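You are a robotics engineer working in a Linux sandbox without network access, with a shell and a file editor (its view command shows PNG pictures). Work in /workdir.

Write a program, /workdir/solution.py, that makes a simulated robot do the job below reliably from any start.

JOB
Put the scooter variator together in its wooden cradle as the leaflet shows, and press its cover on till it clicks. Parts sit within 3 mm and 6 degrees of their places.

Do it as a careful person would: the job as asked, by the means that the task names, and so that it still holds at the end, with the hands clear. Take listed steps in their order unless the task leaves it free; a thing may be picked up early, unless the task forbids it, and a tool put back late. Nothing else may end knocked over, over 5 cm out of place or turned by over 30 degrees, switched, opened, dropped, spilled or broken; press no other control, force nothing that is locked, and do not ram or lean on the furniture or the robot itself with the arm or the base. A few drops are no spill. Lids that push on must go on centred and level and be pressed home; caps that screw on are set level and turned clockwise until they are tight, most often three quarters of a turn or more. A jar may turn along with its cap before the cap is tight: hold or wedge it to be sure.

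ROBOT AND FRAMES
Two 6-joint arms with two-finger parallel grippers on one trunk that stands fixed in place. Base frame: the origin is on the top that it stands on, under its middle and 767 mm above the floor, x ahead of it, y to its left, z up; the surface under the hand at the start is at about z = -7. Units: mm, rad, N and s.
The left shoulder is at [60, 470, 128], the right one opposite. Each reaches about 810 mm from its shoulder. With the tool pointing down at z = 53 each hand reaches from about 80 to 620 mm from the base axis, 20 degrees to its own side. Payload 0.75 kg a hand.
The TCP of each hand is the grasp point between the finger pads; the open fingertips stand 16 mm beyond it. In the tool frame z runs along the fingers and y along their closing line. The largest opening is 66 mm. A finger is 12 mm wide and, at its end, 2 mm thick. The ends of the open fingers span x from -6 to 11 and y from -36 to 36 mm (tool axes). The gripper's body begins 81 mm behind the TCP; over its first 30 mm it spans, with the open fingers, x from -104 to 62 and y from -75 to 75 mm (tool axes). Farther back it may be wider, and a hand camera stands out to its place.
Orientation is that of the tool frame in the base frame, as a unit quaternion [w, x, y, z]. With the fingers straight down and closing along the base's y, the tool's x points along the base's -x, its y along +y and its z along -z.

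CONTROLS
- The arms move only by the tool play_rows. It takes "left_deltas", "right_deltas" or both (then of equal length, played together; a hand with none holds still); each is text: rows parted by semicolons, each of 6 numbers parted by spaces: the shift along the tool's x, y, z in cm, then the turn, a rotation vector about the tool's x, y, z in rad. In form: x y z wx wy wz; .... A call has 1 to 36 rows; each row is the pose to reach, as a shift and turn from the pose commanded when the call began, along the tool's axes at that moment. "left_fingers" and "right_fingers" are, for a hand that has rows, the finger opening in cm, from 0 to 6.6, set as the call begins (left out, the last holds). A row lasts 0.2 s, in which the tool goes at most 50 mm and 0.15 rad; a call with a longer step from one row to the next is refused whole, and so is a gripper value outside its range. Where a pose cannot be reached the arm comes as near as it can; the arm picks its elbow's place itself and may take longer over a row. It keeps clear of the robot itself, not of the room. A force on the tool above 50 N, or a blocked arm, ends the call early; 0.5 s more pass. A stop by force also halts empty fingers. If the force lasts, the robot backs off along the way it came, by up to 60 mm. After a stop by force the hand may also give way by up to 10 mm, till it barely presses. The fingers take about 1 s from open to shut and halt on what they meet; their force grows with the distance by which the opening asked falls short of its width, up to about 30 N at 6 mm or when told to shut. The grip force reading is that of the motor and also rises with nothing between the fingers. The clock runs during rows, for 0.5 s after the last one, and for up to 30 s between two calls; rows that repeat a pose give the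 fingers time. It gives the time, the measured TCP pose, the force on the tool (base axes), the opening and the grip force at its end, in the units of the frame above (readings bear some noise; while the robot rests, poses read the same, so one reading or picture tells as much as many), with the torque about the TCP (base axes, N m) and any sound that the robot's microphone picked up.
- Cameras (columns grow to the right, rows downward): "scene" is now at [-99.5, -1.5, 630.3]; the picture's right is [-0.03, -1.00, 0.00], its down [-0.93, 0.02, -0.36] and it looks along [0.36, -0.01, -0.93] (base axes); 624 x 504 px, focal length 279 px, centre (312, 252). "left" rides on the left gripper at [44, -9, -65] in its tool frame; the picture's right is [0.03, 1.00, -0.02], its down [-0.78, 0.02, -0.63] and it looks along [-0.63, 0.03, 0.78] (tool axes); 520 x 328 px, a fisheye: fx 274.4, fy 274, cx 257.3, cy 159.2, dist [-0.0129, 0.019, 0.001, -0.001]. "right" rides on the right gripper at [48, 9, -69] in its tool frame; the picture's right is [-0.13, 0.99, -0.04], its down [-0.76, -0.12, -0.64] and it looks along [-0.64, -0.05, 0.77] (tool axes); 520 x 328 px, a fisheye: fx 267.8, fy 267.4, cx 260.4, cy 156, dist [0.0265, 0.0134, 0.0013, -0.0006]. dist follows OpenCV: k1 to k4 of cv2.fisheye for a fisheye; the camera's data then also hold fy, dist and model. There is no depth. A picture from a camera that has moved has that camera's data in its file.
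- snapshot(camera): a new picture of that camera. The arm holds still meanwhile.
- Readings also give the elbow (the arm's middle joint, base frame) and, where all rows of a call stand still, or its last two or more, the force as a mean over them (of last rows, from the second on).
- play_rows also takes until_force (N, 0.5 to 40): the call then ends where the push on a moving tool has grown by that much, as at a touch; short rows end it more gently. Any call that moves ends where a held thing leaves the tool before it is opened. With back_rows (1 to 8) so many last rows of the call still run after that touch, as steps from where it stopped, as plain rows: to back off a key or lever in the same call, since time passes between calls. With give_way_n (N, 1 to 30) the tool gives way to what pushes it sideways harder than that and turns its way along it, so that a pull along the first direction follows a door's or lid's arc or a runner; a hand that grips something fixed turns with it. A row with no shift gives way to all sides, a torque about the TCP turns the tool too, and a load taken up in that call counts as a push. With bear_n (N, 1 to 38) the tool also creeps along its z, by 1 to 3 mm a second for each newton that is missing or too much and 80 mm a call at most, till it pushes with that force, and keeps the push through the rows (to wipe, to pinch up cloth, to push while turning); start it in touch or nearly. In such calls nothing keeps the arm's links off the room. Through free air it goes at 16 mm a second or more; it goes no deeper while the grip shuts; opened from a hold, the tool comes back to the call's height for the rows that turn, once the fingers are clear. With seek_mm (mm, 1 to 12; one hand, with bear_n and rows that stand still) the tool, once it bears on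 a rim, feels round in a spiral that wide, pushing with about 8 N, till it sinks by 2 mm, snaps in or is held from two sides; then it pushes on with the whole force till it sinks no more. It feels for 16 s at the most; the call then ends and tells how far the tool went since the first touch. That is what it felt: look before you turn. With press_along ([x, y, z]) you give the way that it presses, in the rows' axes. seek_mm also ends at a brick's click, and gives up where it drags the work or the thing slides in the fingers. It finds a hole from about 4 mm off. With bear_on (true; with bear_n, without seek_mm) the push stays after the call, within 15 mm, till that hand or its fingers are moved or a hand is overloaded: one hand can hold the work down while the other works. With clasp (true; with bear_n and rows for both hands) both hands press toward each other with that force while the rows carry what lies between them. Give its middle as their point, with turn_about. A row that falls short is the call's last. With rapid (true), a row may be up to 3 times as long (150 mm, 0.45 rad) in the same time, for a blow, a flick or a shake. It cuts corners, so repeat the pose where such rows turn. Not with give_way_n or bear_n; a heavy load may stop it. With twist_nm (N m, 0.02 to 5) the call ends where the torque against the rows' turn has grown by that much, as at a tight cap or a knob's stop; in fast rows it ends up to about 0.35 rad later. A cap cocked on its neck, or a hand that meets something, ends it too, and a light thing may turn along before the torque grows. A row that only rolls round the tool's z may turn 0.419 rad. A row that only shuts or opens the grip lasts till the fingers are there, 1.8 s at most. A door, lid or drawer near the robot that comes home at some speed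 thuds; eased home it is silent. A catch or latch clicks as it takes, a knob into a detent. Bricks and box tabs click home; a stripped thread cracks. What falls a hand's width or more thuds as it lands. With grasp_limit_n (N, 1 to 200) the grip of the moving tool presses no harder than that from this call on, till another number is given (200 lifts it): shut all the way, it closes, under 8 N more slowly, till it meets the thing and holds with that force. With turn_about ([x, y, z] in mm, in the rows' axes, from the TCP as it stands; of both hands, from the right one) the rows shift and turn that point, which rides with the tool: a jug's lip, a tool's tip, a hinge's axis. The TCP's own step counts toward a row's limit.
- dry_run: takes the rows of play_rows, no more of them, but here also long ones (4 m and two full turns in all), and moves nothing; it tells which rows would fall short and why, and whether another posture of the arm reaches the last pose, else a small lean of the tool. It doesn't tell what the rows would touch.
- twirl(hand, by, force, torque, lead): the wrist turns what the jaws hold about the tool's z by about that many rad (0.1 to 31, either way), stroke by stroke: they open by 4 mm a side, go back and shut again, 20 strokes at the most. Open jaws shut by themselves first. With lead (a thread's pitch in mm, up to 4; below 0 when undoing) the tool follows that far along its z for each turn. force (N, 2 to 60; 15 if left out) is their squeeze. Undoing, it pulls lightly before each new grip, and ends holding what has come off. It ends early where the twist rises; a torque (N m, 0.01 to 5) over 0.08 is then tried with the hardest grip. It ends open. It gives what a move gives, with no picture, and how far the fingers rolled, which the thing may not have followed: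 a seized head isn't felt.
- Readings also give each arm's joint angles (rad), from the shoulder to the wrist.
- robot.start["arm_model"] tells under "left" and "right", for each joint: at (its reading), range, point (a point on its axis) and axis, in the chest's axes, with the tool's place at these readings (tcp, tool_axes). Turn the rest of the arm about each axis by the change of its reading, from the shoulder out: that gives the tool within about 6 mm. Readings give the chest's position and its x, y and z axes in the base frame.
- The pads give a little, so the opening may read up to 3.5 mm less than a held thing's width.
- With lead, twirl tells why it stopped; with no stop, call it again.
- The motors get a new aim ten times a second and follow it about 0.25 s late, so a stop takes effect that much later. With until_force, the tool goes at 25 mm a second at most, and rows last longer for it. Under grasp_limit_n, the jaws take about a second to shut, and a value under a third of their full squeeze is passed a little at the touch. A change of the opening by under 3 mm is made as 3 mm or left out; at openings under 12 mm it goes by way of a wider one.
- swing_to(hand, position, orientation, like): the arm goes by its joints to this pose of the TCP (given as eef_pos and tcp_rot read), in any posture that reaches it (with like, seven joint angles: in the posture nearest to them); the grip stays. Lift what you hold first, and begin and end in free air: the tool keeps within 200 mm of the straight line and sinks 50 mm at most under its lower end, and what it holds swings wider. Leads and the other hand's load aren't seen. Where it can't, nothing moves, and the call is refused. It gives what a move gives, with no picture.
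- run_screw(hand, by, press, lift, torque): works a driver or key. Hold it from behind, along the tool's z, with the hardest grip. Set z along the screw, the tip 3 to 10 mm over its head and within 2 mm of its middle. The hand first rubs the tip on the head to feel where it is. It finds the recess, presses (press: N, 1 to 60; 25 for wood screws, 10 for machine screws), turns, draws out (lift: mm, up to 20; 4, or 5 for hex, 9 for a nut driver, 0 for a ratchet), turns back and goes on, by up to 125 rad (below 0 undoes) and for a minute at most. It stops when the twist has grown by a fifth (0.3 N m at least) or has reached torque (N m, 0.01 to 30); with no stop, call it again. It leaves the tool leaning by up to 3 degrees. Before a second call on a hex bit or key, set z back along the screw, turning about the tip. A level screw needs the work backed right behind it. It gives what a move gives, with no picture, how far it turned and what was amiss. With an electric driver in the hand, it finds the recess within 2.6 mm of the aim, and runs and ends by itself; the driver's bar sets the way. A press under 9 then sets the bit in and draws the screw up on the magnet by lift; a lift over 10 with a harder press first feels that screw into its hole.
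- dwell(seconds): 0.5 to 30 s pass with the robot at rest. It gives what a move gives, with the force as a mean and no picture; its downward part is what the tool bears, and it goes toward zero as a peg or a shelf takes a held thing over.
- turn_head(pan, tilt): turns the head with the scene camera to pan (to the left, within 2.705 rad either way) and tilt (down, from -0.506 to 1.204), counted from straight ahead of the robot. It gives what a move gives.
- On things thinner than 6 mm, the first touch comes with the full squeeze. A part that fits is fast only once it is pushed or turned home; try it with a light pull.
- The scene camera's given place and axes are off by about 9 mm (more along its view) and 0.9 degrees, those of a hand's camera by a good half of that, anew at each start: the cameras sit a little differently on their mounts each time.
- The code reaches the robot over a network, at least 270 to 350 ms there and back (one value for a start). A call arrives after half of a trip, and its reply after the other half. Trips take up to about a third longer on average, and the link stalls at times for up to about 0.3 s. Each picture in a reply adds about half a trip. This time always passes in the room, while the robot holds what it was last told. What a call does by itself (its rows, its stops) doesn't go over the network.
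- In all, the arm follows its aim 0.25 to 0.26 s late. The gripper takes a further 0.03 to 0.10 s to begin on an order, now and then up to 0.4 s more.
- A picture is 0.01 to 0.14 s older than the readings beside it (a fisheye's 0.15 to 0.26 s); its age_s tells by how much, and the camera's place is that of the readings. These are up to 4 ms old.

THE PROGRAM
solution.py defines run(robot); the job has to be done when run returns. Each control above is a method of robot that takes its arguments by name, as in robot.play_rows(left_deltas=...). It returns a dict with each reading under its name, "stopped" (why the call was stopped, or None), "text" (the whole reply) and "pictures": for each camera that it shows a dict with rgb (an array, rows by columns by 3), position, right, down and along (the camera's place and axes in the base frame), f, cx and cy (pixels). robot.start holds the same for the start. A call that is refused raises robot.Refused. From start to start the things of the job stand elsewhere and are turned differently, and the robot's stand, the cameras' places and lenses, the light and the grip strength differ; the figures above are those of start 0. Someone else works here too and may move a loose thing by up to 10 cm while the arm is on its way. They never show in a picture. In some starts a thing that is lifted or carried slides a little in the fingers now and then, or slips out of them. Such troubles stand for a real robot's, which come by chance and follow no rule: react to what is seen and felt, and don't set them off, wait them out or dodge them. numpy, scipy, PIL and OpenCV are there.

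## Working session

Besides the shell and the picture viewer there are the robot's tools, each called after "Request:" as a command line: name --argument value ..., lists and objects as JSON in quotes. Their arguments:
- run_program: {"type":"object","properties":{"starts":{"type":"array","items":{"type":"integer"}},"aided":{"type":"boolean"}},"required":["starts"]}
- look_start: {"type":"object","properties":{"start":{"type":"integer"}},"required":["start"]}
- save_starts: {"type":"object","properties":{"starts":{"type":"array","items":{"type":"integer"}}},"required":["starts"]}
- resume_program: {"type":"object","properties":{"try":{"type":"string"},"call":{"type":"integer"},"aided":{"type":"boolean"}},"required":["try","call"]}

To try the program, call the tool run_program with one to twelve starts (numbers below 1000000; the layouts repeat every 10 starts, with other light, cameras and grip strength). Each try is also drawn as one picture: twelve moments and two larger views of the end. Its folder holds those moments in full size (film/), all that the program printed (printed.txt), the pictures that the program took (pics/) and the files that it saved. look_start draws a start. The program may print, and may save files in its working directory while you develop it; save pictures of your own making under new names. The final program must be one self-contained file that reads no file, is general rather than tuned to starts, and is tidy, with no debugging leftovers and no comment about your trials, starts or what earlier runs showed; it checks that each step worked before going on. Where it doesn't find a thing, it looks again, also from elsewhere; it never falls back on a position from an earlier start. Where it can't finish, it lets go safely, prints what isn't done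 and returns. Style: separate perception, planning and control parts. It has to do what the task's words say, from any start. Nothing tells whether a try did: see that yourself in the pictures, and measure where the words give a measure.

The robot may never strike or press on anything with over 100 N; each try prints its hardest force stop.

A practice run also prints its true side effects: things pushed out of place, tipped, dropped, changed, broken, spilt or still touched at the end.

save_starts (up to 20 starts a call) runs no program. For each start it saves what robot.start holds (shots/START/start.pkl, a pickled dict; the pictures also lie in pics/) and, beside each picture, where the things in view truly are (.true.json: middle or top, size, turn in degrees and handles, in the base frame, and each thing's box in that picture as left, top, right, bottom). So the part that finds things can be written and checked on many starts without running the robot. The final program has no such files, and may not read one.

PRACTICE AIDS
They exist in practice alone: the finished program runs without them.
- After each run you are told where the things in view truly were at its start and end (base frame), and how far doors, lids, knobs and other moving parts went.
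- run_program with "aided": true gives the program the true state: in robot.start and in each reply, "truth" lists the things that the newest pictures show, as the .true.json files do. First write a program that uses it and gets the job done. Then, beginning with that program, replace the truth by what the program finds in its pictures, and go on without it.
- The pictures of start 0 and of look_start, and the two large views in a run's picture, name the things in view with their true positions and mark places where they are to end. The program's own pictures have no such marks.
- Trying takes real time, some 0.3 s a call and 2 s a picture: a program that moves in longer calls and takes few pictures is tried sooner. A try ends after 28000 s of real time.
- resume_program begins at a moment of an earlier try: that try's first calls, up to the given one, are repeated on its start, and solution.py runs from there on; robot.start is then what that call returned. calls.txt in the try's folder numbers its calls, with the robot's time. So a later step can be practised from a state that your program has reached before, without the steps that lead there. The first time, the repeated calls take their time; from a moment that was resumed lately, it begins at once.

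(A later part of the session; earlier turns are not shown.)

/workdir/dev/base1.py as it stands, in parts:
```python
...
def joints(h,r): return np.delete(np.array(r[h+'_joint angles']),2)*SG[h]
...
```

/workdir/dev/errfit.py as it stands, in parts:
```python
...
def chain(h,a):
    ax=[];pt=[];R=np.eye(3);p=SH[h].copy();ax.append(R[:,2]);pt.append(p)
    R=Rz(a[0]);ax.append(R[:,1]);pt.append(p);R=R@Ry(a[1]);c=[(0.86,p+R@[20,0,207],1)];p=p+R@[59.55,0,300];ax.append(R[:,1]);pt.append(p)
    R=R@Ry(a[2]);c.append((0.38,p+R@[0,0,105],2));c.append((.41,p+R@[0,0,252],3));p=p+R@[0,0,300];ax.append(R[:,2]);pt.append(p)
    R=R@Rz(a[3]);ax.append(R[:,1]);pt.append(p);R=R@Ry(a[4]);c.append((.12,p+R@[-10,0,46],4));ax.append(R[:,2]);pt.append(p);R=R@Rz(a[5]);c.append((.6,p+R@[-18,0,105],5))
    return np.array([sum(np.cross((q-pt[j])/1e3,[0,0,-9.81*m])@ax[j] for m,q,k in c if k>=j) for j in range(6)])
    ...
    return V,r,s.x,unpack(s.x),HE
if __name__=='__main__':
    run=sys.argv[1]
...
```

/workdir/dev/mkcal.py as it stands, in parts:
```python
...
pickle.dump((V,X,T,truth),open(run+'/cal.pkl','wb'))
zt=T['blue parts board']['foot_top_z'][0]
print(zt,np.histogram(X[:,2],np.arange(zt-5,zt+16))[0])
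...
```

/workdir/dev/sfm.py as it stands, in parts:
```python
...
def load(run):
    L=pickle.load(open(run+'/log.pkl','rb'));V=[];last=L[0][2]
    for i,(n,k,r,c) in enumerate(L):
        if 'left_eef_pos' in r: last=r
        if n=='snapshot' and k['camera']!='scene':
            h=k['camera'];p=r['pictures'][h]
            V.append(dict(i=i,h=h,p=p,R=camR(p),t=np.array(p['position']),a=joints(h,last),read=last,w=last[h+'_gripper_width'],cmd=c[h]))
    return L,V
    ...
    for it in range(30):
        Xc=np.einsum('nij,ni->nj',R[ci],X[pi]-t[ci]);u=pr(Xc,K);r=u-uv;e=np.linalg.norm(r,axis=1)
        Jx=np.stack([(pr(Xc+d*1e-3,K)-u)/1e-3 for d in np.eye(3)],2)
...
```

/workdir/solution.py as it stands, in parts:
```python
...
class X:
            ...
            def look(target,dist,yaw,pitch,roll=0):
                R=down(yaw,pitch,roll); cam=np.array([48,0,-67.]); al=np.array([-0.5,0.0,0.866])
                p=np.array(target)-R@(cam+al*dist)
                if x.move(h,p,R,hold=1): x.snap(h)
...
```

View /workdir/view/m0.png

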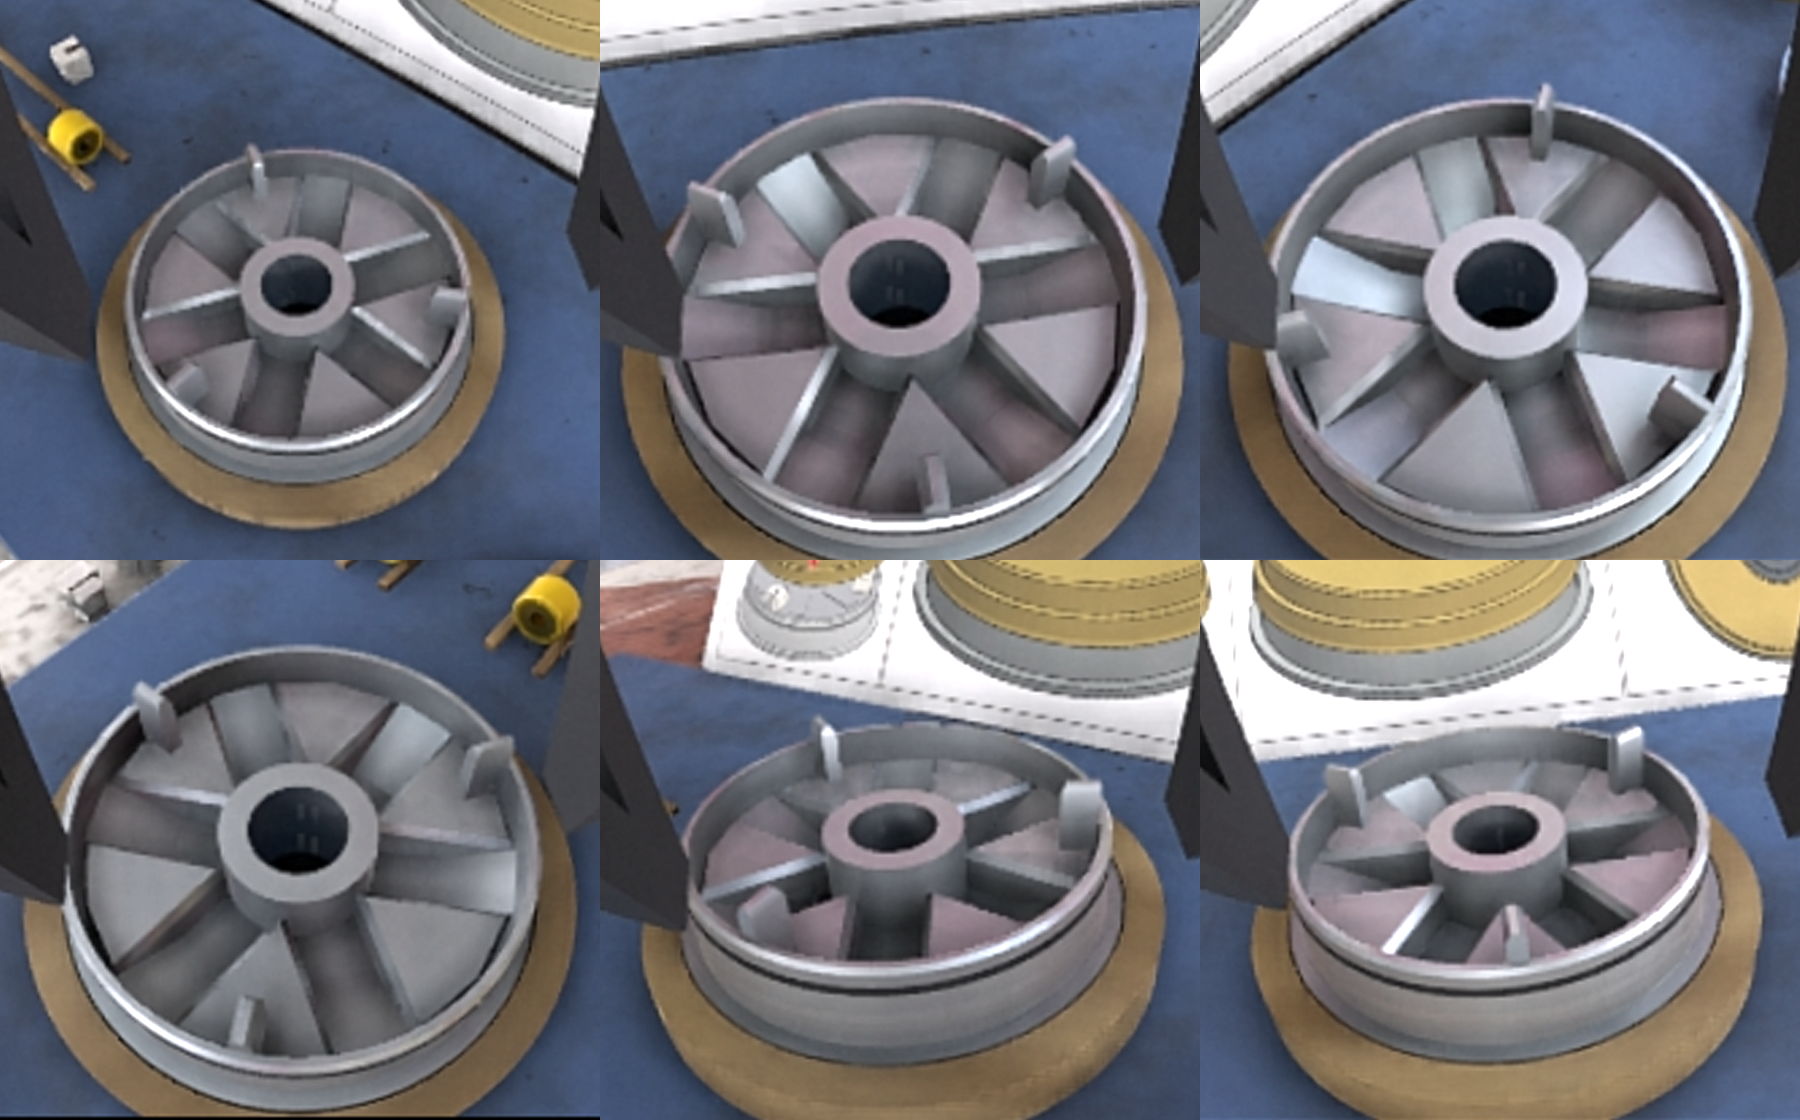

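```bash
cd /workdir && mkdir -p src && cat > src/00_head.py <<'E'
"""Assembles a scooter variator: six rollers, the ramp plate, three slide pieces and the cover.

The arms first survey the bench, and the survey pictures calibrate their joints and cameras.
Every part is then found by fitting its edge model to hand-camera pictures: where it lies,
how it sits in the fingers, and how it has come to rest in the pulley.

Units are mm, rad and N. Poses are 4 x 4 matrices, in the base frame unless named otherwise.
"""
import itertools
from dataclasses import dataclass, field
from functools import cached_property

import cv2
import numpy as np
from scipy import ndimage
from scipy.optimize import least_squares
from scipy.spatial import ConvexHull
from scipy.spatial.transform import Rotation

HANDS = ("left", "right")
DEG = np.pi / 180
X, Y, Z = np.eye(3)


class Setback(Exception):
    """An attempt went wrong; it may be made again after a fresh look."""


class Unfinished(Exception):
    """A step of the job can't be completed."""


E
cat > src/10_geometry.py <<'E'
# ======================================================================================
# Geometry
# ======================================================================================

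def pose_of(rotation=np.eye(3), position=(0, 0, 0)):
    pose = np.eye(4)
    pose[:3, :3], pose[:3, 3] = rotation, position
    return pose


def shift(x=0.0, y=0.0, z=0.0):
    return pose_of(position=(x, y, z))


def turn(axis, angle):
    return pose_of(cv2.Rodrigues(np.asarray(axis, float) * angle)[0])


def twist(step):
    """The pose made of a shift step[:3] and a rotation vector step[3:6]."""
    return shift(*step[:3]) @ turn(step[3:6], 1.0)


def untwist(pose):
    return np.r_[pose[:3, 3], Rotation.from_matrix(pose[:3, :3]).as_rotvec()]


def inverse(pose):
    return pose_of(pose[:3, :3].T, -pose[:3, :3].T @ pose[:3, 3])


def apply(pose, points):
    return np.asarray(points, float) @ pose[:3, :3].T + pose[:3, 3]


def length(vectors):
    return np.linalg.norm(vectors, axis=-1)


def unit(vectors):
    return vectors / (length(vectors)[..., None] + 1e-12)


def wrap(angle, period=2 * np.pi):
    return (angle + period / 2) % period - period / 2


def heading(vector):
    return np.arctan2(vector[1], vector[0])


def angle_between(a, b):
    return np.arccos(np.clip(unit(a) @ unit(b), -1, 1))


def grid(*axes):
    """All combinations of the given values, one to a row."""
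    return np.stack(np.meshgrid(*axes, indexing="ij"), -1).reshape(-1, len(axes)).astype(float)


class Chain:
    """Kinematics of one arm: waist, shoulder, elbow and a spherical wrist."""

    def __init__(self, start, hand):
        model = start["arm_model"][hand]
        self.used = [k for k, axis in enumerate(model["axis"]) if any(axis)]
        to_zero, points, axes = np.eye(4), [], []
        for k in self.used:
            point, axis = np.array(model["point"][k]), unit(np.array(model["axis"][k]))
            points.append(apply(to_zero, point))
            axes.append(to_zero[:3, :3] @ axis)
            to_zero = to_zero @ shift(*point) @ turn(axis, -model["at"][k]) @ shift(*-point)
        self.signs = np.sign(np.sum(axes, axis=1))
        self.low, self.high = np.sort(np.array(model["range"])[self.used].T * self.signs, axis=0)
        chest = np.round(start["chest position"])
        self.shoulder = chest + points[1]
        self.upper = (points[2] - points[1]) * (1, 0, 1)
        self.fore = length(points[4] - points[2])
        self.hand = length(apply(to_zero, model["tcp"]) - points[4])
        axes = Rotation.from_matrix(np.transpose(model["tool_axes"])).as_matrix()
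        self.start_pose = pose_of(axes, chest + model["tcp"])

    def forward(self, joints):
        a = joints
        elbow = shift(*self.shoulder) @ turn(Z, a[0]) @ turn(Y, a[1]) @ shift(*self.upper)
        wrist = elbow @ turn(Y, a[2]) @ shift(z=self.fore)
        return wrist @ turn(Z, a[3]) @ turn(Y, a[4]) @ turn(Z, a[5]) @ shift(z=self.hand)

    def solve(self, pose):
        """Joint angles for a tool pose, elbow up; a pose too far away stretches the arm."""
        wrist = pose[:3, 3] - self.hand * pose[:3, 2] - self.shoulder
        upper, crook = length(self.upper), np.arctan2(self.upper[0], self.upper[2])
        cosine = (wrist @ wrist - upper ** 2 - self.fore ** 2) / (2 * upper * self.fore)
        bend = np.arccos(np.clip(cosine, -1, 1))
        inner = np.arctan2(self.fore * np.sin(bend), upper + self.fore * np.cos(bend))
        waist, lift = heading(wrist), np.arctan2(length(wrist[:2]), wrist[2]) - inner - crook
        m = (turn(Z, waist) @ turn(Y, lift + bend + crook))[:3, :3].T @ pose[:3, :3]
        return np.array([waist, lift, bend + crook, np.arctan2(m[1, 2], m[0, 2]),
                         np.arccos(np.clip(m[2, 2], -1, 1)), np.arctan2(m[2, 1], -m[2, 0])])

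    def room(self, joints):
        """The angle left to the nearest joint limit or singular posture."""
        return min(*(joints - self.low), *(self.high - joints), joints[2] - 0.4, joints[4] - 0.2)


E
cat > src/20_views.py <<'E'
# ======================================================================================
# Perception: pictures
# ======================================================================================

def sample(image, pixels):
    """Bilinear image values at pixel positions of any shape (..., 2)."""
    flat = np.asarray(pixels, np.float32).reshape(-1, 2)
    padded = np.zeros((len(flat) // 1024 + 1, 1024, 2), np.float32)
    padded.reshape(-1, 2)[:len(flat)] = flat
    values = cv2.remap(image, padded, None, cv2.INTER_LINEAR)
    values = values.reshape(-1, *image.shape[2:])[:len(flat)]
    return values.reshape(pixels.shape[:-1] + image.shape[2:])


def blur(image, sigma):
    return cv2.GaussianBlur(image.astype(np.float32), (0, 0), sigma)


def disc(radius):
    return cv2.getStructuringElement(cv2.MORPH_ELLIPSE, (2 * radius + 1, 2 * radius + 1))


def told_camera_pose(picture):
    axes = np.transpose([picture["right"], picture["down"], picture["along"]])
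    return pose_of(Rotation.from_matrix(axes).as_matrix(), picture["position"])


class Lens:
    """A pinhole or fisheye projection."""

    def __init__(self, picture):
        self.focal = np.array([picture["f"], picture.get("fy", picture["f"])])
        self.centre = np.array([picture["cx"], picture["cy"]])
        self.fisheye = picture.get("model") == "fisheye"
        self.terms = [*picture["dist"][::-1], 1.0] if self.fisheye else None

    def project(self, points):
        radius = np.hypot(points[..., 0], points[..., 1]) + 1e-9
        angle = np.minimum(np.arctan2(radius, points[..., 2]), 1.5)
        reach = angle * np.polyval(self.terms, angle ** 2) if self.fisheye else np.tan(angle)
        return points[..., :2] * (reach / radius)[..., None] * self.focal + self.centre

    def rays(self, pixels):
        flat = (np.asarray(pixels, float) - self.centre) / self.focal
        reach = length(flat) + 1e-9
        angle = reach if self.fisheye else np.arctan(reach)
        for _ in range(8 if self.fisheye else 0):
            angle = reach / np.polyval(self.terms, angle ** 2)
        return np.concatenate([flat * (np.sin(angle) / reach)[..., None], np.cos(angle)[..., None]], -1)


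class View:
    """A picture with the pose of its camera; for a hand camera also the state of that hand."""

    def __init__(self, picture, rig=None, opening=None):
        self.rgb = np.ascontiguousarray(picture["rgb"])
        self.lens, self.rig, self.opening = Lens(picture), rig, opening
        self.camera = told_camera_pose(picture)
        if rig:
            self.joints = rig.chain.solve(self.camera @ inverse(rig.told_mount))
            self.place()

    def place(self):
        """Takes over the present calibration of the arm."""
        self.tool = self.rig.tool_pose(self.joints)
        self.camera = self.tool @ self.rig.mount

    @property
    def eye(self):
        return self.camera[:3, 3]

    def project(self, points):
        return self.lens.project((points - self.eye) @ self.camera[:3, :3])

    def rays(self, pixels):
        return self.lens.rays(pixels) @ self.camera[:3, :3].T

    def on_level(self, pixels, height):
        """Where the pixels' rays meet a level plane."""
        rays = self.rays(pixels)
        return self.eye + rays * ((height - self.eye[2]) / np.minimum(rays[..., 2], -0.05))[..., None]

E
cat > dev/cal1.py <<'E'
import sys,pickle,time
for f in ('00_head','10_geometry','20_views'): exec(open(f'/workdir/src/{f}.py').read())
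np.set_printoptions(precision=2,suppress=True,linewidth=170)
class Rig:
    def __init__(s,start,hand):
        s.hand=hand;s.chain=Chain(start,hand);s.told_mount=inverse(s.chain.start_pose)@told_camera_pose(start['pictures'][hand]);s.adjust(np.zeros(12))
    def adjust(s,e):
        s.errors=e;s.mount=shift(*e[6:9])@s.told_mount@turn(e[9:],1)
    def tool_pose(s,j): return s.chain.forward(j+s.errors[:6])
def loadviews(run):
    L=pickle.load(open(run+'/log.pkl','rb'));st=L[0][2];rigs={h:Rig(st,h) for h in HANDS};V=[];last=st
    for i,(n,k,r,c) in enumerate(L):
        if 'left_eef_pos' in r: last=r
        if n=='snapshot' and k['camera']!='scene':
            h=k['camera'];V.append(View(r['pictures'][h],rigs[h],last[h+'_gripper_width']));V[-1].read=last
    return st,rigs,V
SPREAD=np.r_[.01,.01,.01,.03,.03,.03,4,4,4,.008,.008,.008]
def match(views,ground,pitch,reach,count):
    half=11;r=int(np.ceil(reach/pitch))+1;maps=[]
    for v in views:
        d=ground-v.eye;px=v.project(ground).astype(np.float32)
        ok=(cv2.remap(v.clear,px,None,cv2.INTER_LINEAR)>.99)&(-d[...,2]>0.5*length(d))
        g=cv2.remap(blur(v.rgb.mean(2),.6),px,None,cv2.INTER_CUBIC,borderMode=cv2.BORDER_REPLICATE)
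        g=blur(g,.8)-blur(g,4)
        maps.append((g,cv2.erode(ok.astype(np.uint8),np.ones((2*half+5,)*2),borderValue=0)))
    tracks=[];fresh=np.ones(ground.shape[:2],np.uint8);m=half+r;fresh[:m]=fresh[-m:]=0;fresh[:,:m]=fresh[:,-m:]=0
    for i,(g,ok) in enumerate(maps):
        cs=cv2.goodFeaturesToTrack(np.tanh(g/6),count,0.02,half,mask=ok&fresh,blockSize=11)
        for c,rw in ([] if cs is None else cs[:,0].astype(int)):
            patch=g[rw-half:rw+half+1,c-half:c+half+1];tr=[(i,c,rw)]
            for j,(g2,ok2) in enumerate(maps):
                if j==i or not ok2[rw,c]: continue
                s=cv2.matchTemplate(g2[rw-m:rw+m+1,c-m:c+m+1],patch,cv2.TM_CCOEFF_NORMED)
                _,best,_,(x,y)=cv2.minMaxLoc(s)
                if best<.8 or not(0<x<2*r and 0<y<2*r) or not ok2[rw+y-r,c+x-r]: continue
                n=s[y-1:y+2,x-1:x+2].astype(float);xy=(n[2,2]+n[0,0]-n[0,2]-n[2,0])/4
                H=np.array([[n[1,0]+n[1,2]-2*best,xy],[xy,n[0,1]+n[2,1]-2*best]])
                if np.linalg.eigvalsh(H)[1]>-0.025: continue
                d=-np.linalg.solve(H,[(n[1,2]-n[1,0])/2,(n[2,1]-n[0,1])/2])
                tr.append((j,c+x-r+d[0],rw+y-r+d[1]))
            if len(tr)>=3: tracks.append(tr);cv2.circle(fresh,(c,rw),4,0,-1)
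    vi=np.array([t[0] for tr in tracks for t in tr]);li=np.repeat(np.arange(len(tracks)),[len(t) for t in tracks])
    xy=np.array([t[1:] for tr in tracks for t in tr]);P=np.stack([ndimage.map_coordinates(ground[...,k],xy.T[::-1],order=1) for k in range(3)],1)
    C=np.array([v.camera for v in views])[vi]
    return vi,li,np.einsum('nij,ni->nj',C[:,:3,:3],P-C[:,:3,3])
def adjust(views,rigs,vi,li,loc,levels,onboard,noise):
    rng=length(loc);rays=unit(loc);w=np.ones(len(vi))
    first=np.flatnonzero(np.r_[1,np.diff(li)])
    def tri(x):
        for k,g in enumerate(rigs): g.adjust(x[12*k:12*k+12]*SPREAD)
        for v in views:v.place()
        C=np.array([v.camera for v in views])[vi];d=np.einsum('nij,nj->ni',C[:,:3,:3],rays);o=C[:,:3,3]
        A=(np.eye(3)-d[:,:,None]*d[:,None])*((w*270/rng)**2)[:,None,None]
        cov=np.linalg.inv(np.add.reduceat(A,first)+1e-12*np.eye(3));P=np.einsum('nij,nj->ni',cov,np.add.reduceat(np.einsum('nij,nj->ni',A,o),first))
        return P,np.cross(d,unit(P[li]-o))*270,np.sqrt(cov[:,2,2])
    x=np.r_[np.concatenate([g.errors/SPREAD for g in rigs]),levels]
    for c in noise:
        for _ in range(3):
            P,miss,sz=tri(x);w=1/np.sqrt(1+(length(miss)/c)**2)
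        lv=onboard(P).astype(int);sz=np.hypot(sz,1);wz=1/(1+((P[:,2]-x[-2:][lv])/sz/c/1.5)**2)/sz
        def res(x):
            P,miss,_=tri(x)
            return np.r_[(miss*w[:,None]).ravel()/c,(P[:,2]-x[-2:][lv])*wz/c,x[:-2],(x[-1]-x[-2]-11.5)/2]
        s=least_squares(res,x,method='lm',max_nfev=2*len(x)+3);x=s.x
    P,miss,_=tri(x);sd=np.sqrt(np.diag(np.linalg.inv(s.jac.T@s.jac)))
    print(len(first),'tracks',len(vi),'obs, med',np.median(length(miss)).round(3),'levels',x[-2:])
    return x[-2:],P,sd
def calibrate(V,rigs,B,verbose=1):
    levels=np.array([-5.,6]);Bi=inverse(B)
    onb=lambda P:np.all(np.abs(apply(Bi,P)[...,:2])<(111,270),-1)
    for pitch,reach,count,noise in((1.6,35,25,(8,4,2,1)),(.9,4,40,(1,.5,.3)),(.7,1.5,60,(.3,.25))):
        xs,ys=np.arange(-330,125,pitch),np.arange(-480,480,pitch)
        g=apply(B,grid(xs,ys,[0])).reshape(len(xs),len(ys),3);g[...,2]=levels[onb(g).astype(int)]
        levels,P,sd=adjust(V,rigs,*match(V,g,pitch,reach,count),levels,onb,noise)
    U=np.r_[[1e3]*6,1,1,1,[1e3]*3]
    for k,g in enumerate(rigs): print(g.hand,g.errors*U,'\n   sd',sd[12*k:12*k+12]*SPREAD*U)
    return levels,P
def masks(V,rigs):
    for g in rigs.values():
        W=[v for v in V if v.rig is g and v.opening>65];m=np.percentile([v.rgb.max(2) for v in W],90,axis=0)
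        th,_=cv2.threshold(m.astype(np.uint8),0,255,cv2.THRESH_OTSU)
        for v in W:v.clear=cv2.erode((m>th).astype(np.float32),disc(4))
if __name__=='__main__':
    run=sys.argv[1];st,rigs,V=loadviews(run);masks(V,rigs);V=[v for v in V if v.opening>65]
    b=next(t for t in st['truth'] if 'board' in t['name']);B=shift(*b['centre'][:2])@turn(Z,(b['yaw']+90)*DEG)
    for sub in (V[0::4],V[1::4],V[2::4],V):
        for g in rigs.values():g.adjust(np.zeros(12))
        for v in V:v.place()
        t=time.time();levels,P=calibrate(sub,list(rigs.values()),B);print(time.time()-t,b['foot_top_z'])
    pickle.dump(({h:g.errors for h,g in rigs.items()},levels,P),open(run+'/cal2.pkl','wb'))
E
export OMP_NUM_THREADS=1 OPENBLAS_NUM_THREADS=1; (python3 dev/cal1.py runs/005_start0 >/tmp/a; python3 dev/cal1.py runs/005_start4 | tail -6 >>/tmp/a ) & python3 dev/cal1.py runs/005_start3; wait; cat /tmp/a | grep -v sd
```

```text
164 tracks 758 obs, med 0.279 levels [-5.28  6.61]
400 tracks 2623 obs, med 0.206 levels [-4.55  7.4 ]
563 tracks 4039 obs, med 0.199 levels [-4.47  6.83]
left [  6.68   9.4    3.81 -31.55 -27.23  33.84   3.8   -1.81  -8.22   8.43   2.56   7.48] 
   sd [0.12 0.26 0.29 0.16 0.25 0.61 0.04 0.05 0.07 0.16 0.32 0.52]
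right [  1.5    6.72  12.87 -13.75 -22.78  -5.31   2.08   4.61  -8.54  -1.88  -0.07  -1.68] 
   sd [0.16 0.24 0.32 0.2  0.34 3.62 0.05 0.2  0.12 0.27 1.95 3.04]
11.867830753326416 [-2.0, 24.0]
147 tracks 789 obs, med 0.195 levels [-1.89  9.67]
376 tracks 2777 obs, med 0.118 levels [-3.61  7.99]
552 tracks 4247 obs, med 0.116 levels [-3.54  7.86]
left [  9.21   8.56   5.17 -35.46 -29.66  34.87   3.57  -2.5   -8.44   8.34   5.29   6.59] 
   sd [0.16 0.36 0.34 0.22 0.35 4.38 0.04 0.24 0.09 0.15 2.28 3.74]
right [  1.06   6.27   5.12 -14.92 -14.19  -8.03   2.5    4.67  -6.82  -4.03  -0.47  -2.25] 
   sd [0.14 0.24 0.37 0.13 0.43 7.57 0.08 0.42 0.07 0.4  4.08 6.37]
12.609332799911499 [-2.0, 24.0]
191 tracks 970 obs, med 0.191 levels [-3.76  8.9 ]
379 tracks 2575 obs, med 0.135 levels [-3.44 10.33]
473 tracks 3496 obs, med 0.128 levels [-3.67 10.29]
left [  9.63   8.4    6.32 -37.66 -29.22  35.64   3.6   -3.07  -8.94   9.73   7.46   8.32] 
   sd [0.22 0.42 0.35 0.2  0.33 3.57 0.05 0.21 0.11 0.24 1.89 3.04]
right [  1.88   6.59   6.41 -13.52 -15.9   -6.88   2.83   4.81  -6.6   -4.49   0.6   -1.55] 
   sd [0.18 0.36 0.32 0.14 0.31 3.1  0.09 0.19 0.14 0.33 1.7  2.62]
11.786563634872437 [-2.0, 24.0]
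907 tracks 7548 obs, med 0.25 levels [-3.52 17.1 ]
1690 tracks 22476 obs, med 0.189 levels [-3.46 19.04]
2033 tracks 31555 obs, med 0.187 levels [-3.52 19.09]
left [  9.29   8.9    4.73 -35.84 -28.37  35.62   3.56  -2.48  -8.61   9.16   5.41   6.79] 
   sd [0.04 0.09 0.09 0.05 0.09 2.11 0.02 0.11 0.02 0.06 1.1  1.8 ]
right [  1.17   7.04   5.51 -13.61 -15.25  -7.52   2.3    4.73  -7.1   -2.43  -0.44  -2.15] 
   sd [0.04 0.06 0.07 0.04 0.08 0.24 0.01 0.01 0.02 0.05 0.11 0.22]
82.72899556159973 [-2.0, 24.0]
115 tracks 522 obs, med 0.175 levels [-6.93  4.39]
325 tracks 2044 obs, med 0.148 levels [-7.5   3.53]
429 tracks 2709 obs, med 0.128 levels [-7.07  3.9 ]
left [  0.52   1.39  -0.53   4.58  15.83  12.79  -0.65   0.61  -2.01 -11.61   0.86   1.5 ] 
right [ 0.54  1.05  3.37  2.67 -1.36 12.06 -0.62 -0.46  3.12 -7.52  3.99  4.2 ] 
11.436280727386475 [-7.0, 18.0]
94 tracks 436 obs, med 0.221 levels [-9.58  1.75]
342 tracks 2163 obs, med 0.163 levels [-9.47  1.51]
475 tracks 3023 obs, med 0.144 levels [-9.89  1.03]
left [ 3.08  2.09  3.34  0.06 11.58 15.94 -0.74  0.37 -1.15 -9.07  2.04  2.78] 
right [ 2.85  5.15  6.2   2.36 -5.64 13.86 -0.6  -0.69  2.69 -7.52  3.89  4.29] 
11.234060049057007 [-7.0, 18.0]
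137 tracks 613 obs, med 0.153 levels [-8.41  3.19]
356 tracks 1928 obs, med 0.136 levels [-7.84  3.14]
423 tracks 2349 obs, med 0.118 levels [-7.7   3.53]
left [  0.93  -0.29   2.3    3.28  13.93  13.88  -0.5    0.13  -1.72 -10.96   2.41   3.03] 
right [ 0.16  4.06  3.64  3.93 -3.22 13.26 -0.34  1.    1.54 -7.48 -0.42  0.28] 
11.300585985183716 [-7.0, 18.0]
710 tracks 5167 obs, med 0.243 levels [-7.08  6.41]
1507 tracks 19261 obs, med 0.227 levels [-7.28  3.91]
1840 tracks 25962 obs, med 0.22 levels [-7.29  3.65]
left [  1.4    2.05  -0.34   2.79  16.11  13.54  -0.61   0.39  -1.96 -10.95   1.52   2.62] 
right [ 1.15  2.45  3.92  3.23 -2.52 13.37 -0.77 -0.23  2.48 -7.2   3.6   3.84] 
73.92898344993591 [-7.0, 18.0]
2149 tracks 30539 obs, med 0.218 levels [-8.15 15.25]
left [-1.01  1.9   3.83 26.22 19.33 11.58 -8.52  0.48 -0.9   4.29  3.96  4.37] 
right [ 17.52  -6.32   5.35 -26.26 -17.75 -22.26  -5.13   3.05  -3.14  -7.04  -6.1   -6.06] 
80.01960849761963 [-8.0, 17.0]
```

```bash
cd /workdir && python3 - <<'E'
s=open('dev/cal1.py').read()
s=s.replace("s=least_squares(res,x,method='lm',max_nfev=2*len(x)+3);x=s.x","r0=res(x);J=np.array([(res(x+e)-r0)/1e-3 for e in np.eye(len(x))*1e-3]).T;x=x-np.linalg.solve(J.T@J,J.T@r0)")
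s=s.replace("s.jac.T@s.jac","J.T@J").replace("    return x[-2:],P,sd","    global LAST;LAST=(vi,li,rays,P,w)\n    return x[-2:],P,sd").replace("(1,.5,.3)","(1,.5,.3,.3)").replace("(.3,.25)","(.3,.25,.25,.25)")
open('dev/cal1.py','w').write(s)
E
cat > dev/cal1b.py <<'E'
import sys;sys.path.insert(0,'dev')
import cal1;from cal1 import *
from errfit import chain as grav
run=sys.argv[1];st,rigs,V=loadviews(run);masks(V,rigs);V=[v for v in V if v.opening>65]
b=next(t for t in st['truth'] if 'board' in t['name']);B=shift(*b['centre'][:2])@turn(Z,(b['yaw']+90)*DEG)
V=[v for h in HANDS for v in [w for w in V if w.rig.hand==h][:36]]
levels,P=calibrate(V,list(rigs.values()),B)
vi,li,rays,P,w=cal1.LAST
pickle.dump(({h:g.errors for h,g in rigs.items()},levels,P),open(run+'/cal2.pkl','wb'))
pickle.dump((cal1.LAST,[(v.rig.hand,v.joints) for v in V]),open(run+'/obs.pkl','wb'))
print(np.histogram(P[:,2]-levels[0],np.arange(-3.5,26))[0])
if len(sys.argv)>2:
  for k,v in enumerate(V[:36]):
    m=vi==k
    def res(d):
        C=v.rig.tool_pose(v.joints+d/1e3)@v.rig.mount
        return np.r_[(np.cross(rays[m]@C[:3,:3].T,unit(P[li[m]]-C[:3,3]))*270).ravel(),d*.05]
    s=least_squares(res,np.ones(6)*.1,loss='cauchy',f_scale=.3)
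    f=lambda d:np.median(length(res(d)[:-6].reshape(-1,3)))
    print(k,m.sum(),'%.2f %.2f'%(f(np.zeros(6)),f(s.x)),s.x.round(1),grav(v.rig.hand,v.joints)[1:])
E
export OMP_NUM_THREADS=1 OPENBLAS_NUM_THREADS=1; (python3 dev/cal1b.py runs/005_start3 >/tmp/a; python3 dev/cal1b.py runs/005_start4 >>/tmp/a ) & python3 dev/cal1b.py runs/005_start0 1; wait; cat /tmp/a | grep -v sd
```

```text
582 tracks 3281 obs, med 0.258 levels [-7.39  7.61]
1104 tracks 8687 obs, med 0.199 levels [-7.58  6.78]
1248 tracks 11141 obs, med 0.184 levels [-7.58  6.4 ]
left [  1.49   0.61   1.83   2.28  14.69  13.55  -0.51   0.36  -1.83 -10.94   1.72   2.42] 
   sd [0.07 0.15 0.15 0.08 0.13 7.7  0.07 0.34 0.03 0.16 4.89 5.95]
right [ 1.63  4.47  2.6   3.48 -1.75 13.19 -0.81 -0.27  2.21 -6.86  3.55  3.86] 
   sd [0.07 0.13 0.15 0.06 0.16 7.7  0.07 0.37 0.04 0.31 4.95 5.88]
[  0  61  58 707  83  11   7   2   3   3   8   7  15  34  61  18   9  29  13   8   5   5   2  10  20  23   5   6   3]
0 201 0.10 0.08 [ 0.6  2.3 -3.3 -0.8  2.5  1.1] [ 6.72  3.59 -0.03  0.11  0.  ]
1 181 0.43 0.09 [ 0.8  1.8 -3.9 -0.7  4.3  0.9] [ 8.36  3.46  0.01 -0.06  0.  ]
2 111 0.21 0.10 [ 0.7  2.7 -3.7 -1.7  3.3  1.7] [ 7.51  3.5  -0.02  0.1   0.  ]
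3 18 0.42 0.21 [-0.4  1.2 -1.   0.9 -0.1 -0.4] [ 7.57  3.49 -0.1   0.05  0.  ]
4 114 0.24 0.11 [ 2.2  2.  -1.6 -3.9  0.7  2.7] [ 7.78  3.45 -0.11 -0.02  0.  ]
5 171 0.19 0.10 [ 1.1  1.9 -2.3 -1.9  2.   1.7] [ 8.03  3.41 -0.05 -0.09 -0.  ]
6 83 0.15 0.11 [-1.1  0.  -0.2  1.6  0.4 -1.3] [ 7.56  3.49  0.06  0.08 -0.  ]
7 189 0.08 0.07 [ 0.5  0.4 -0.3 -0.8  0.3  0.6] [ 7.64  3.48  0.1   0.03 -0.  ]
8 230 0.16 0.09 [ 0.1  1.9 -2.  -1.2  1.4  1.8] [ 7.89  3.43  0.09 -0.05 -0.  ]
9 158 0.19 0.12 [ 0.9  0.8  0.5 -1.6 -0.2  1. ] [ 8.02  3.4   0.03 -0.09 -0.  ]
10 72 0.38 0.13 [ 0.5  0.7 -0.5 -1.   1.1  0.6] [ 9.05  3.36 -0.11 -0.14  0.  ]
11 101 0.20 0.11 [-0.6  1.  -1.5  1.4  1.3 -0.7] [ 5.77  3.4   0.21  0.23 -0.  ]
12 72 0.58 0.13 [ 1.8  0.5 -1.  -5.7 -0.6  6.3] [ 5.62  3.41 -0.16  0.28  0.  ]
13 15 0.21 0.22 [ 0.4  0.7 -1.1 -0.3  0.5 -0.1] [ 6.83  3.37 -0.35  0.01  0.  ]
14 18 0.42 0.25 [-1.1  1.5 -1.5  1.3  0.2 -2.1] [ 8.56  3.41  0.14 -0.1   0.  ]
15 103 0.45 0.19 [-0.6 -1.1  0.6  1.3 -0.1 -0.9] [ 3.19  3.16 -0.09  0.    0.  ]
16 412 0.17 0.10 [ 0.2 -0.2  0.5  0.2 -0.4 -0.1] [ 5.62  3.37 -0.08 -0.01 -0.  ]
17 97 0.27 0.12 [-2.5  0.8 -0.3  1.3  0.3 -3. ] [2.08 3.37 0.   0.18 0.  ]
18 345 0.11 0.08 [-0.3  0.4 -1.   0.3  1.3 -1. ] [ 5.6   3.35  0.09 -0.04 -0.02]
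19 23 0.47 0.17 [-1.3 -1.9  1.9  2.3 -1.6 -2.4] [ 4.78  3.22  0.17 -0.05 -0.02]
20 114 0.18 0.15 [-0.3  0.3 -0.4  0.2  0.5 -0. ] [ 5.76  3.45  0.07  0.07 -0.01]
21 359 0.14 0.09 [ 1.1  0.2  0.1 -1.2 -0.4  1.7] [ 4.94  3.21 -0.02 -0.09 -0.01]
22 140 0.10 0.10 [ 0.7  0.7 -0.6 -0.7  0.3  1.2] [ 5.41  3.43  0.05  0.03 -0.01]
23 355 0.12 0.09 [ 1.9  0.2 -0.7 -1.3  1.   2.3] [ 1.82  3.43 -0.1   0.13 -0.01]
24 302 0.42 0.10 [0.7 0.  0.4 0.2 0.3 0.9] [ 6.41  3.43  0.12 -0.04  0.  ]
25 384 0.17 0.10 [ 0.9  1.6 -2.9 -1.2  2.4  0.5] [ 7.47  3.4   0.06 -0.11  0.01]
26 102 0.11 0.09 [ 1.4 -0.3 -0.6 -1.1  0.5  0.8] [ 4.21  3.25 -0.14 -0.05  0.  ]
27 416 0.21 0.10 [ 0.  -0.3  0.7  0.1 -0.8 -0.8] [ 6.38  3.34 -0.05 -0.09 -0.02]
28 229 0.15 0.11 [-1.   0.5 -0.8  0.3  0.9 -1. ] [ 3.77  3.3  -0.11 -0.01  0.01]
29 238 0.34 0.11 [-0.5 -1.5  1.8  1.  -1.8 -2.1] [6.17 3.51 0.03 0.08 0.01]
30 288 0.16 0.12 [ 0.5  0.1  0.3 -1.1 -0.2  0.7] [6.22 3.41 0.11 0.02 0.  ]
31 261 0.31 0.09 [ 0.6  0.  -0.6 -1.   1.2  1.5] [ 4.14  3.22  0.02 -0.03  0.  ]
32 62 0.29 0.11 [-0.8 -0.3 -0.  -0.5  0.8 -2.1] [ 4.22  3.38 -0.06  0.04  0.01]
33 128 0.30 0.12 [ 1.5 -1.7  2.3 -0.7 -1.6 -0.9] [ 6.83  3.37  0.11 -0.05 -0.01]
34 124 0.21 0.13 [ 0.3  0.2 -0.5 -0.3  0.7  0.7] [ 6.88  3.4  -0.02 -0.04  0.  ]
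35 141 0.20 0.12 [-0.6  0.4 -0.8  0.6  0.9 -1.6] [ 2.99  3.37 -0.    0.06  0.  ]
752 tracks 4759 obs, med 0.265 levels [-3.5  18.19]
1274 tracks 12801 obs, med 0.175 levels [-3.58 19.15]
1538 tracks 18223 obs, med 0.171 levels [-3.66 19.13]
left [  9.28   9.49   3.93 -35.6  -27.87  35.76   3.46  -2.44  -8.58   9.34   5.4    6.85] 
right [  1.11   7.57   4.91 -13.72 -14.92  -7.44   2.3    4.72  -7.06  -2.59  -0.41  -2.11] 
[  3 107 136 675 309  17   0   0   0   1   1   1   5   1   2   1   9   5   3   5   4   2   1   6  10  35  76  23  17]
758 tracks 4725 obs, med 0.355 levels [-7.73 15.16]
1182 tracks 11440 obs, med 0.246 levels [-8.16 15.35]
1363 tracks 15469 obs, med 0.232 levels [-7.84 15.64]
left [-0.65  1.58  3.33 26.1  19.96 11.75 -8.51  0.5  -0.88  4.14  3.9   4.13] 
right [ 17.38  -8.1    6.21 -26.78 -18.08 -22.3   -5.05   3.06  -3.    -7.42  -6.1   -6.15] 
[  0  19 261 643  73  14   2   2   1   0   2   2   0   0   2   7   5   5   8   9  13   4   4   9   5  14  58  65  28]
```

```bash
cd /workdir && cat > dev/cal1c.py <<'E'
import sys;sys.path.insert(0,'dev')
import cal1;from cal1 import *
from errfit import chain as grav
run=sys.argv[1];st,rigs,V=loadviews(run);V=[v for v in V if v.opening>65]
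V=[v for h in HANDS for v in [w for w in V if w.rig.hand==h][:36]]
(vi,li,rays,P,w0),J_=pickle.load(open(run+'/obs.pkl','rb'));E0,levels,_=pickle.load(open(run+'/cal2.pkl','rb'))
first=np.flatnonzero(np.r_[1,np.diff(li)]);rng=length(P[li]-np.array([v.eye for v in V])[vi])
for k,v in enumerate(V): v.tau=grav(v.rig.hand,v.joints);v.dir=np.sign(v.joints-V[k-1].joints)
SZ=dict(gain=6,h1=12,h2=12,comp=6,sgn=6,back=6,len=6,tilt=18,disp=18)
def fit(groups,intr=False):
    n=12+sum(SZ[g] for g in groups)
    def unp(x):
        o={g:np.zeros(m) for g,m in SZ.items()};k=12
        for g in groups:o[g]=x[k:k+SZ[g]];k+=SZ[g]
        return o
    cache={}
    def cams(h,x):
        key=(h,x.tobytes())
        if key in cache:return cache[key]
        g=rigs[h];g.adjust(E0[h]+x[:12]*SPREAD/10);o=unp(x);c=g.chain;out=[]
        for v in V:
            if v.rig is not g: continue
            q=v.joints;a=q+g.errors[:6]+(o['gain']*q+o['h1'][:6]*np.sin(q)+o['h1'][6:]*np.cos(q)+o['h2'][:6]*np.sin(2*q)+o['h2'][6:]*np.cos(2*q)+o['comp']*v.tau+o['sgn']*np.tanh(v.tau/.05)+o['back']*v.dir)/1e3
            T=shift(*c.shoulder+o['len'][:3]);L=[(0,0,0),(0,0,0),c.upper+Z*o['len'][3],Z*(c.fore+o['len'][4]),(0,0,0),(0,0,0)]
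            for j,ax in enumerate((Z,Y,Y,Z,Y,Z)):
                T=T@shift(*(L[j]+o['disp'][3*j:3*j+3]))
                if 'tilt' in groups:T=T@turn(o['tilt'][3*j:3*j+3],1e-3)
                T=T@turn(ax,a[j])
            out.append(T@shift(z=c.hand)@g.mount)
        cache[key]=out;return out
    def tri(x):
        C=np.array(cams('left',x[:n])+cams('right',x[n:2*n]))[vi];d=np.einsum('nij,nj->ni',C[:,:3,:3],rays);o=C[:,:3,3]
        A=(np.eye(3)-d[:,:,None]*d[:,None])*((w*270/rng)**2)[:,None,None]
        cov=np.linalg.inv(np.add.reduceat(A,first)+1e-12*np.eye(3));P=np.einsum('nij,nj->ni',cov,np.add.reduceat(np.einsum('nij,nj->ni',A,o),first))
        return P,np.cross(d,unit(P[li]-o))*270,np.sqrt(cov[:,2,2])
    x=np.r_[np.zeros(2*n),levels[0]];w=w0
    for c in (.3,.25,.2,.2):
        P,miss,sz=tri(x);w=1/np.sqrt(1+(length(miss)/c)**2);sz=np.hypot(sz,1);wz=1/(1+((P[:,2]-x[-1])/sz/c/1.5)**2)/sz
        def res(x):
            P,miss,_=tri(x);return np.r_[(miss*w[:,None]).ravel()/c,(P[:,2]-x[-1])*wz/c,x[:-1]/3]
        r0=res(x);J=np.array([(res(x+e)-r0)/1e-2 for e in np.eye(len(x))*1e-2]).T;x=x-np.linalg.solve(J.T@J,J.T@r0)
    print(groups,np.median(length(tri(x)[1])).round(3),x[-1].round(2))
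    if len(groups)<3 and 'tilt' not in groups and 'disp' not in groups or intr:
      for g in groups: print('   ',g,unp(x[:n])[g].round(1),unp(x[n:])[g].round(1))
if __name__=='__main__':
    for gs in eval(sys.argv[2]): fit(gs,len(sys.argv)>3)
E
export OMP_NUM_THREADS=1 OPENBLAS_NUM_THREADS=1; G="[[]]+[[g] for g in SZ]+[list(SZ)]"; python3 dev/cal1c.py runs/005_start4 "$G" >/tmp/a & python3 dev/cal1c.py runs/005_start0 "$G"; wait; cat /tmp/a
```

```text
[] 0.182 -7.58
['gain'] 0.177 -7.21
    gain [ 0.   0.1  1.1  0.8  1.  -0.1] [ 2.7  2.  -0.8 -0.3 -1.1  0.2]
['h1'] 0.165 -7.78
    h1 [  4.5   1.4  -3.5  -0.3   1.2  -0.2  -2.5   4.6  -0.3 -11.    0.6   0.1] [ 0.1 -1.8  0.4 -0.9 -2.6  0.3 -0.8 -4.9  1.9 -4.8  0.7  0.8]
['h2'] 0.162 -7.98
    h2 [ 2.   1.4 -0.  -0.5  0.5 -0.4  2.1  1.1  1.1 -3.1  0.4  0.6] [ 0.2 -1.   0.4 -0.3 -0.  -0.5  0.  -1.2 -0.4 -1.8  0.5  0.1]
['comp'] 0.172 -6.67
    comp [ 0.   0.   0.  -1.2 -0.9  6.2] [ 0.   0.4 -2.5 -0.4 -1.3 -0.7]
['sgn'] 0.176 -7.49
    sgn [ 0.   0.   0.  -0.1 -0.1  0.9] [ 0.  -0.   0.1  0.1 -0.2 -0.8]
['back'] 0.172 -7.15
    back [ 0.1  0.2  0.2  0.1  0.1 -0.2] [-0.1 -0.3 -0.6  0.1 -0.2  0.1]
['len'] 0.175 -7.21
    len [-0.1 -0.8 -0.7 -0.7 -0.6  0. ] [ 0.1  0.8  0.7 -0.8 -0.8  0. ]
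['tilt'] 0.168 -7.39
['disp'] 0.169 -7.16
['gain', 'h1', 'h2', 'comp', 'sgn', 'back', 'len', 'tilt', 'disp'] 0.111 -7.87
[] 0.229 -7.72
['gain'] 0.185 -10.23
    gain [ 2.  -0.3  3.1 -0.2  0.4  0. ] [ 1.1  0.6  2.4 -0.7  0.1  0.1]
['h1'] 0.175 -9.81
    h1 [-4.7 -3.4  5.7 -0.2 -0.3 -0.4  2.1 -8.9 -3.3  2.6 -1.1 -0.1] [ 1.5  1.3  0.6 -0.1  4.3  0.5 -0.8 -1.3 -3.   5.5  0.1  0.5]
['h2'] 0.18 -9.65
    h2 [-1.9 -2.6 -1.  -0.3 -0.1 -0.2 -2.2 -2.1 -1.3  1.1  0.1  0.2] [ 0.5 -0.9 -0.7  0.1  0.5  0.   0.  -0.4 -0.3  1.4 -1.3  0. ]
['comp'] 0.189 -10.2
    comp [ 0.  -0.9 -0.5  0.7  3.4 -7.3] [  0.   -0.4  -0.   -0.3   1.2 -13.1]
['sgn'] 0.224 -7.88
    sgn [ 0.  -0.2  0.2  0.   0.2 -0.4] [ 0.  -0.3 -0.1 -0.1  0.3 -0.7]
['back'] 0.205 -8.01
    back [-0.1  0.   0.2 -0.1 -0.1 -0.4] [ 0.1  0.1  0.3  0.4  0.3 -0.2]
['len'] 0.177 -8.86
    len [-0.2 -1.2 -0.1  0.1  0.2  0. ] [ 0.1  1.5  0.2 -0.2  0.   0. ]
['tilt'] 0.191 -7.63
['disp'] 0.176 -8.4
['gain', 'h1', 'h2', 'comp', 'sgn', 'back', 'len', 'tilt', 'disp'] 0.114 -8.07
```

```bash
cd /workdir && export OMP_NUM_THREADS=1 OPENBLAS_NUM_THREADS=1; G="[['comp','back','sgn'],['comp','back','sgn','len'],['back','sgn','h1'],['comp','back','sgn','len','gain']]"; python3 dev/cal1c.py runs/005_start4 "$G" 1 >/tmp/a & python3 dev/cal1c.py runs/005_start0 "$G" 1; wait; cat /tmp/a
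python3 - <<'E'
import sys;sys.path.insert(0,'dev')
from cal1 import *
st,rigs,V=loadviews('runs/005_start0')
for v in V[:12]:
    q=np.array(v.read['left_joint angles'])[v.rig.chain.used]*v.rig.chain.signs
    print((v.joints-q)*1e3,v.rig.chain.forward(v.joints)[:3,3]-v.read['left_eef_pos'],(q/(2*np.pi/4096))%1)
E
```

```text
['comp', 'back', 'sgn'] 0.156 -7.07
    comp [ 0.  -0.   0.4 10.2  2.   0.2] [ 0.   0.1 -2.4 -4.   2.5  0. ]
    back [ 0.1  0.4  0.2  0.2  0.2 -0.2] [-0.1 -0.3 -0.6  0.  -0.2  0.3]
    sgn [ 0.  -0.5 -0.7 -1.  -0.1  1. ] [ 0.  -0.5  4.5  0.2 -0.5 -0.9]
['comp', 'back', 'sgn', 'len'] 0.155 -7.2
    comp [ 0.  -0.2  0.1  8.8  0.5  0.1] [ 0.  -0.2 -2.3 -3.1  4.9 -0. ]
    back [ 0.   0.3  0.2  0.2  0.2 -0.2] [-0.1 -0.3 -0.6  0.  -0.1  0.2]
    sgn [ 0.   0.9 -1.2 -0.9 -0.1  0.8] [ 0.   1.9  3.8  0.2 -0.6 -1. ]
    len [-0.1 -0.5 -0.7 -0.4 -0.8  0. ] [ 0.1  0.5  0.7 -0.5 -0.9  0. ]
['back', 'sgn', 'h1'] 0.149 -7.59
    back [ 0.   0.3  0.1  0.1  0.1 -0.1] [-0.1 -0.3 -0.6  0.  -0.2  0.2]
    sgn [ 0.  -0.9 -0.  -0.3 -0.1  1.1] [ 0.  -0.2  3.6  0.1 -0.6 -1.5]
    h1 [ 4.4  0.6 -2.5 -2.   1.5  0.1 -1.8  3.  -0.7 -8.6  1.   0.1] [ 1.3 -1.3 -1.6 -0.1 -0.6 -0.2 -1.1 -3.2  1.8 -5.5  2.9 -0.1]
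['comp', 'back', 'sgn', 'len', 'gain'] 0.144 -7.85
    comp [ 0.   0.9  0.5 10.4  1.7  0.1] [ 0.  -1.8 -0.9  2.7  7.3 -0.1]
    back [ 0.   0.3  0.2  0.1  0.2 -0.3] [-0.1 -0.4 -0.6  0.  -0.1  0.2]
    sgn [ 0.  -2.  -6.4 -1.  -0.1  0.4] [ 0.   3.7  4.6  0.  -0.7 -1.9]
    len [-0.2 -1.  -0.5 -1.5 -1.2  0. ] [ 0.3  0.9  0.5 -0.5 -0.7  0. ]
    gain [ 1.1 -2.   4.7  1.3  2.3  0.2] [ 1.6  9.5 -0.9  1.7 -0.1 -0.1]
['comp', 'back', 'sgn'] 0.175 -10.03
    comp [ 0.  -0.9  1.  -5.6  3.9 -0. ] [ 0.  -0.3  0.2 -2.  -0.9  0.1]
    back [-0.   0.1  0.2  0.1 -0.  -0.2] [ 0.1 -0.1  0.   0.3  0.2 -0.1]
    sgn [ 0.   4.8 -2.9  0.6 -0.4 -0.9] [ 0.   3.4 -0.5  0.4  0.2 -0.8]
['comp', 'back', 'sgn', 'len'] 0.161 -8.83
    comp [ 0.  -0.2  1.3 -2.4 -0.6  0.3] [ 0.  -0.1  0.2 -1.  -1.8  0.1]
    back [ 0.   0.1  0.2  0.   0.  -0.1] [ 0.1 -0.2 -0.1  0.3  0.2 -0.1]
    sgn [ 0.  -0.4 -0.4  0.2 -0.2 -1. ] [ 0.   1.5  0.3  0.4  0.2 -0.6]
    len [-0.2 -1.8 -0.1 -0.3 -0.4  0. ] [ 0.1  2.   0.2 -0.5 -0.5  0. ]
['back', 'sgn', 'h1'] 0.156 -9.76
    back [ 0.   0.3  0.3  0.1  0.1 -0.1] [ 0.1 -0.2 -0.1  0.4  0.2 -0.3]
    sgn [ 0.   8.2 -5.5 -0.  -0.1 -0.7] [ 0.   2.6 -1.3  0.   0.3  0.2]
    h1 [ -3.9  -5.4   8.5   0.3  -1.4  -0.3   0.3 -12.3  -3.2   2.1  -2.1  -0.2] [-1.9  1.6  0.9 -1.3  3.   0.9 -2.3 -2.1 -3.1  5.5 -1.   0.5]
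['comp', 'back', 'sgn', 'len', 'gain'] 0.161 -8.79
    comp [ 0.  -0.9  0.8 -3.5 -1.   0.3] [ 0.  -0.8  0.5 -4.  -0.7  0.1]
    back [-0.   0.1  0.2  0.1 -0.  -0. ] [ 0.1 -0.2 -0.1  0.4  0.2 -0.2]
    sgn [ 0.   0.9  3.   0.3 -0.2 -0.6] [ 0.   2.2 -0.1  0.4  0.2 -0.5]
    len [-0.1 -2.1 -0.4  0.3 -0.4  0. ] [ 0.1  2.3  0.5 -0.8 -0.6  0. ]
    gain [ 1.8  2.  -2.4 -1.4 -1.8 -0.1] [ 1.3  4.8  0.5 -2.7 -0.1  0.2]
[-0.35 -1.79  1.59  0.6  -1.4  -1.04] [-0.17  0.35 -0.05] [0.82 0.08 0.4  0.96 0.35 0.72]
[-0.56  0.24  1.34  0.61 -3.08 -2.84] [-0.33 -0.13 -0.52] [0.34 0.28 0.73 0.32 0.06 0.88]
[-0.47 -0.69  1.7  -0.78 -1.   -1.37] [-0.19  0.24  0.1 ] [0.95 0.25 0.38 0.26 0.28 0.71]
[-0.42 -0.32  0.35  0.65 -0.91 -2.49] [-0.43 -0.34  0.16] [0.09 0.37 0.53 0.56 0.58 0.78]
[-1.23  0.14  0.36  1.66  0.62 -1.97] [-0.28 -0.01 -0.1 ] [0.13 0.58 0.55 0.56 0.4  0.11]
[-0.74  2.38 -3.55  1.23  3.25 -2.3 ] [-0.04 -0.12 -0.26] [0.52 0.95 0.58 0.56 0.3  0.69]
[ 0.3  -0.83  0.37 -0.96  0.45  0.03] [ 0.12  0.38 -0.07] [0.77 0.72 0.69 0.26 0.85 0.03]
[ 1.37  0.61 -1.86 -1.62  1.56  0.02] [ 0.43  0.17 -0.09] [0.59 0.11 0.01 0.56 0.4  0.92]
[ 1.09  2.86 -3.58 -0.6   4.27 -1.4 ] [ 0.32 -0.09 -0.14] [0.59 0.87 0.91 0.56 0.44 0.94]
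[  0.01   4.35 -10.31   0.4    7.09   3.47] [ 0.2  -0.4   0.74] [0.6  0.34 0.15 0.56 0.69 0.71]
[-0.01 -2.28  3.51 -1.12 -2.97 -1.73] [ 0.03  0.1  -0.01] [0.19 0.39 0.29 0.06 0.49 0.39]
[-0.21  0.04  2.25 -2.93 -0.4   1.33] [-0.09  0.31 -0.31] [0.81 0.11 0.15 0.54 0.35 0.58]
```

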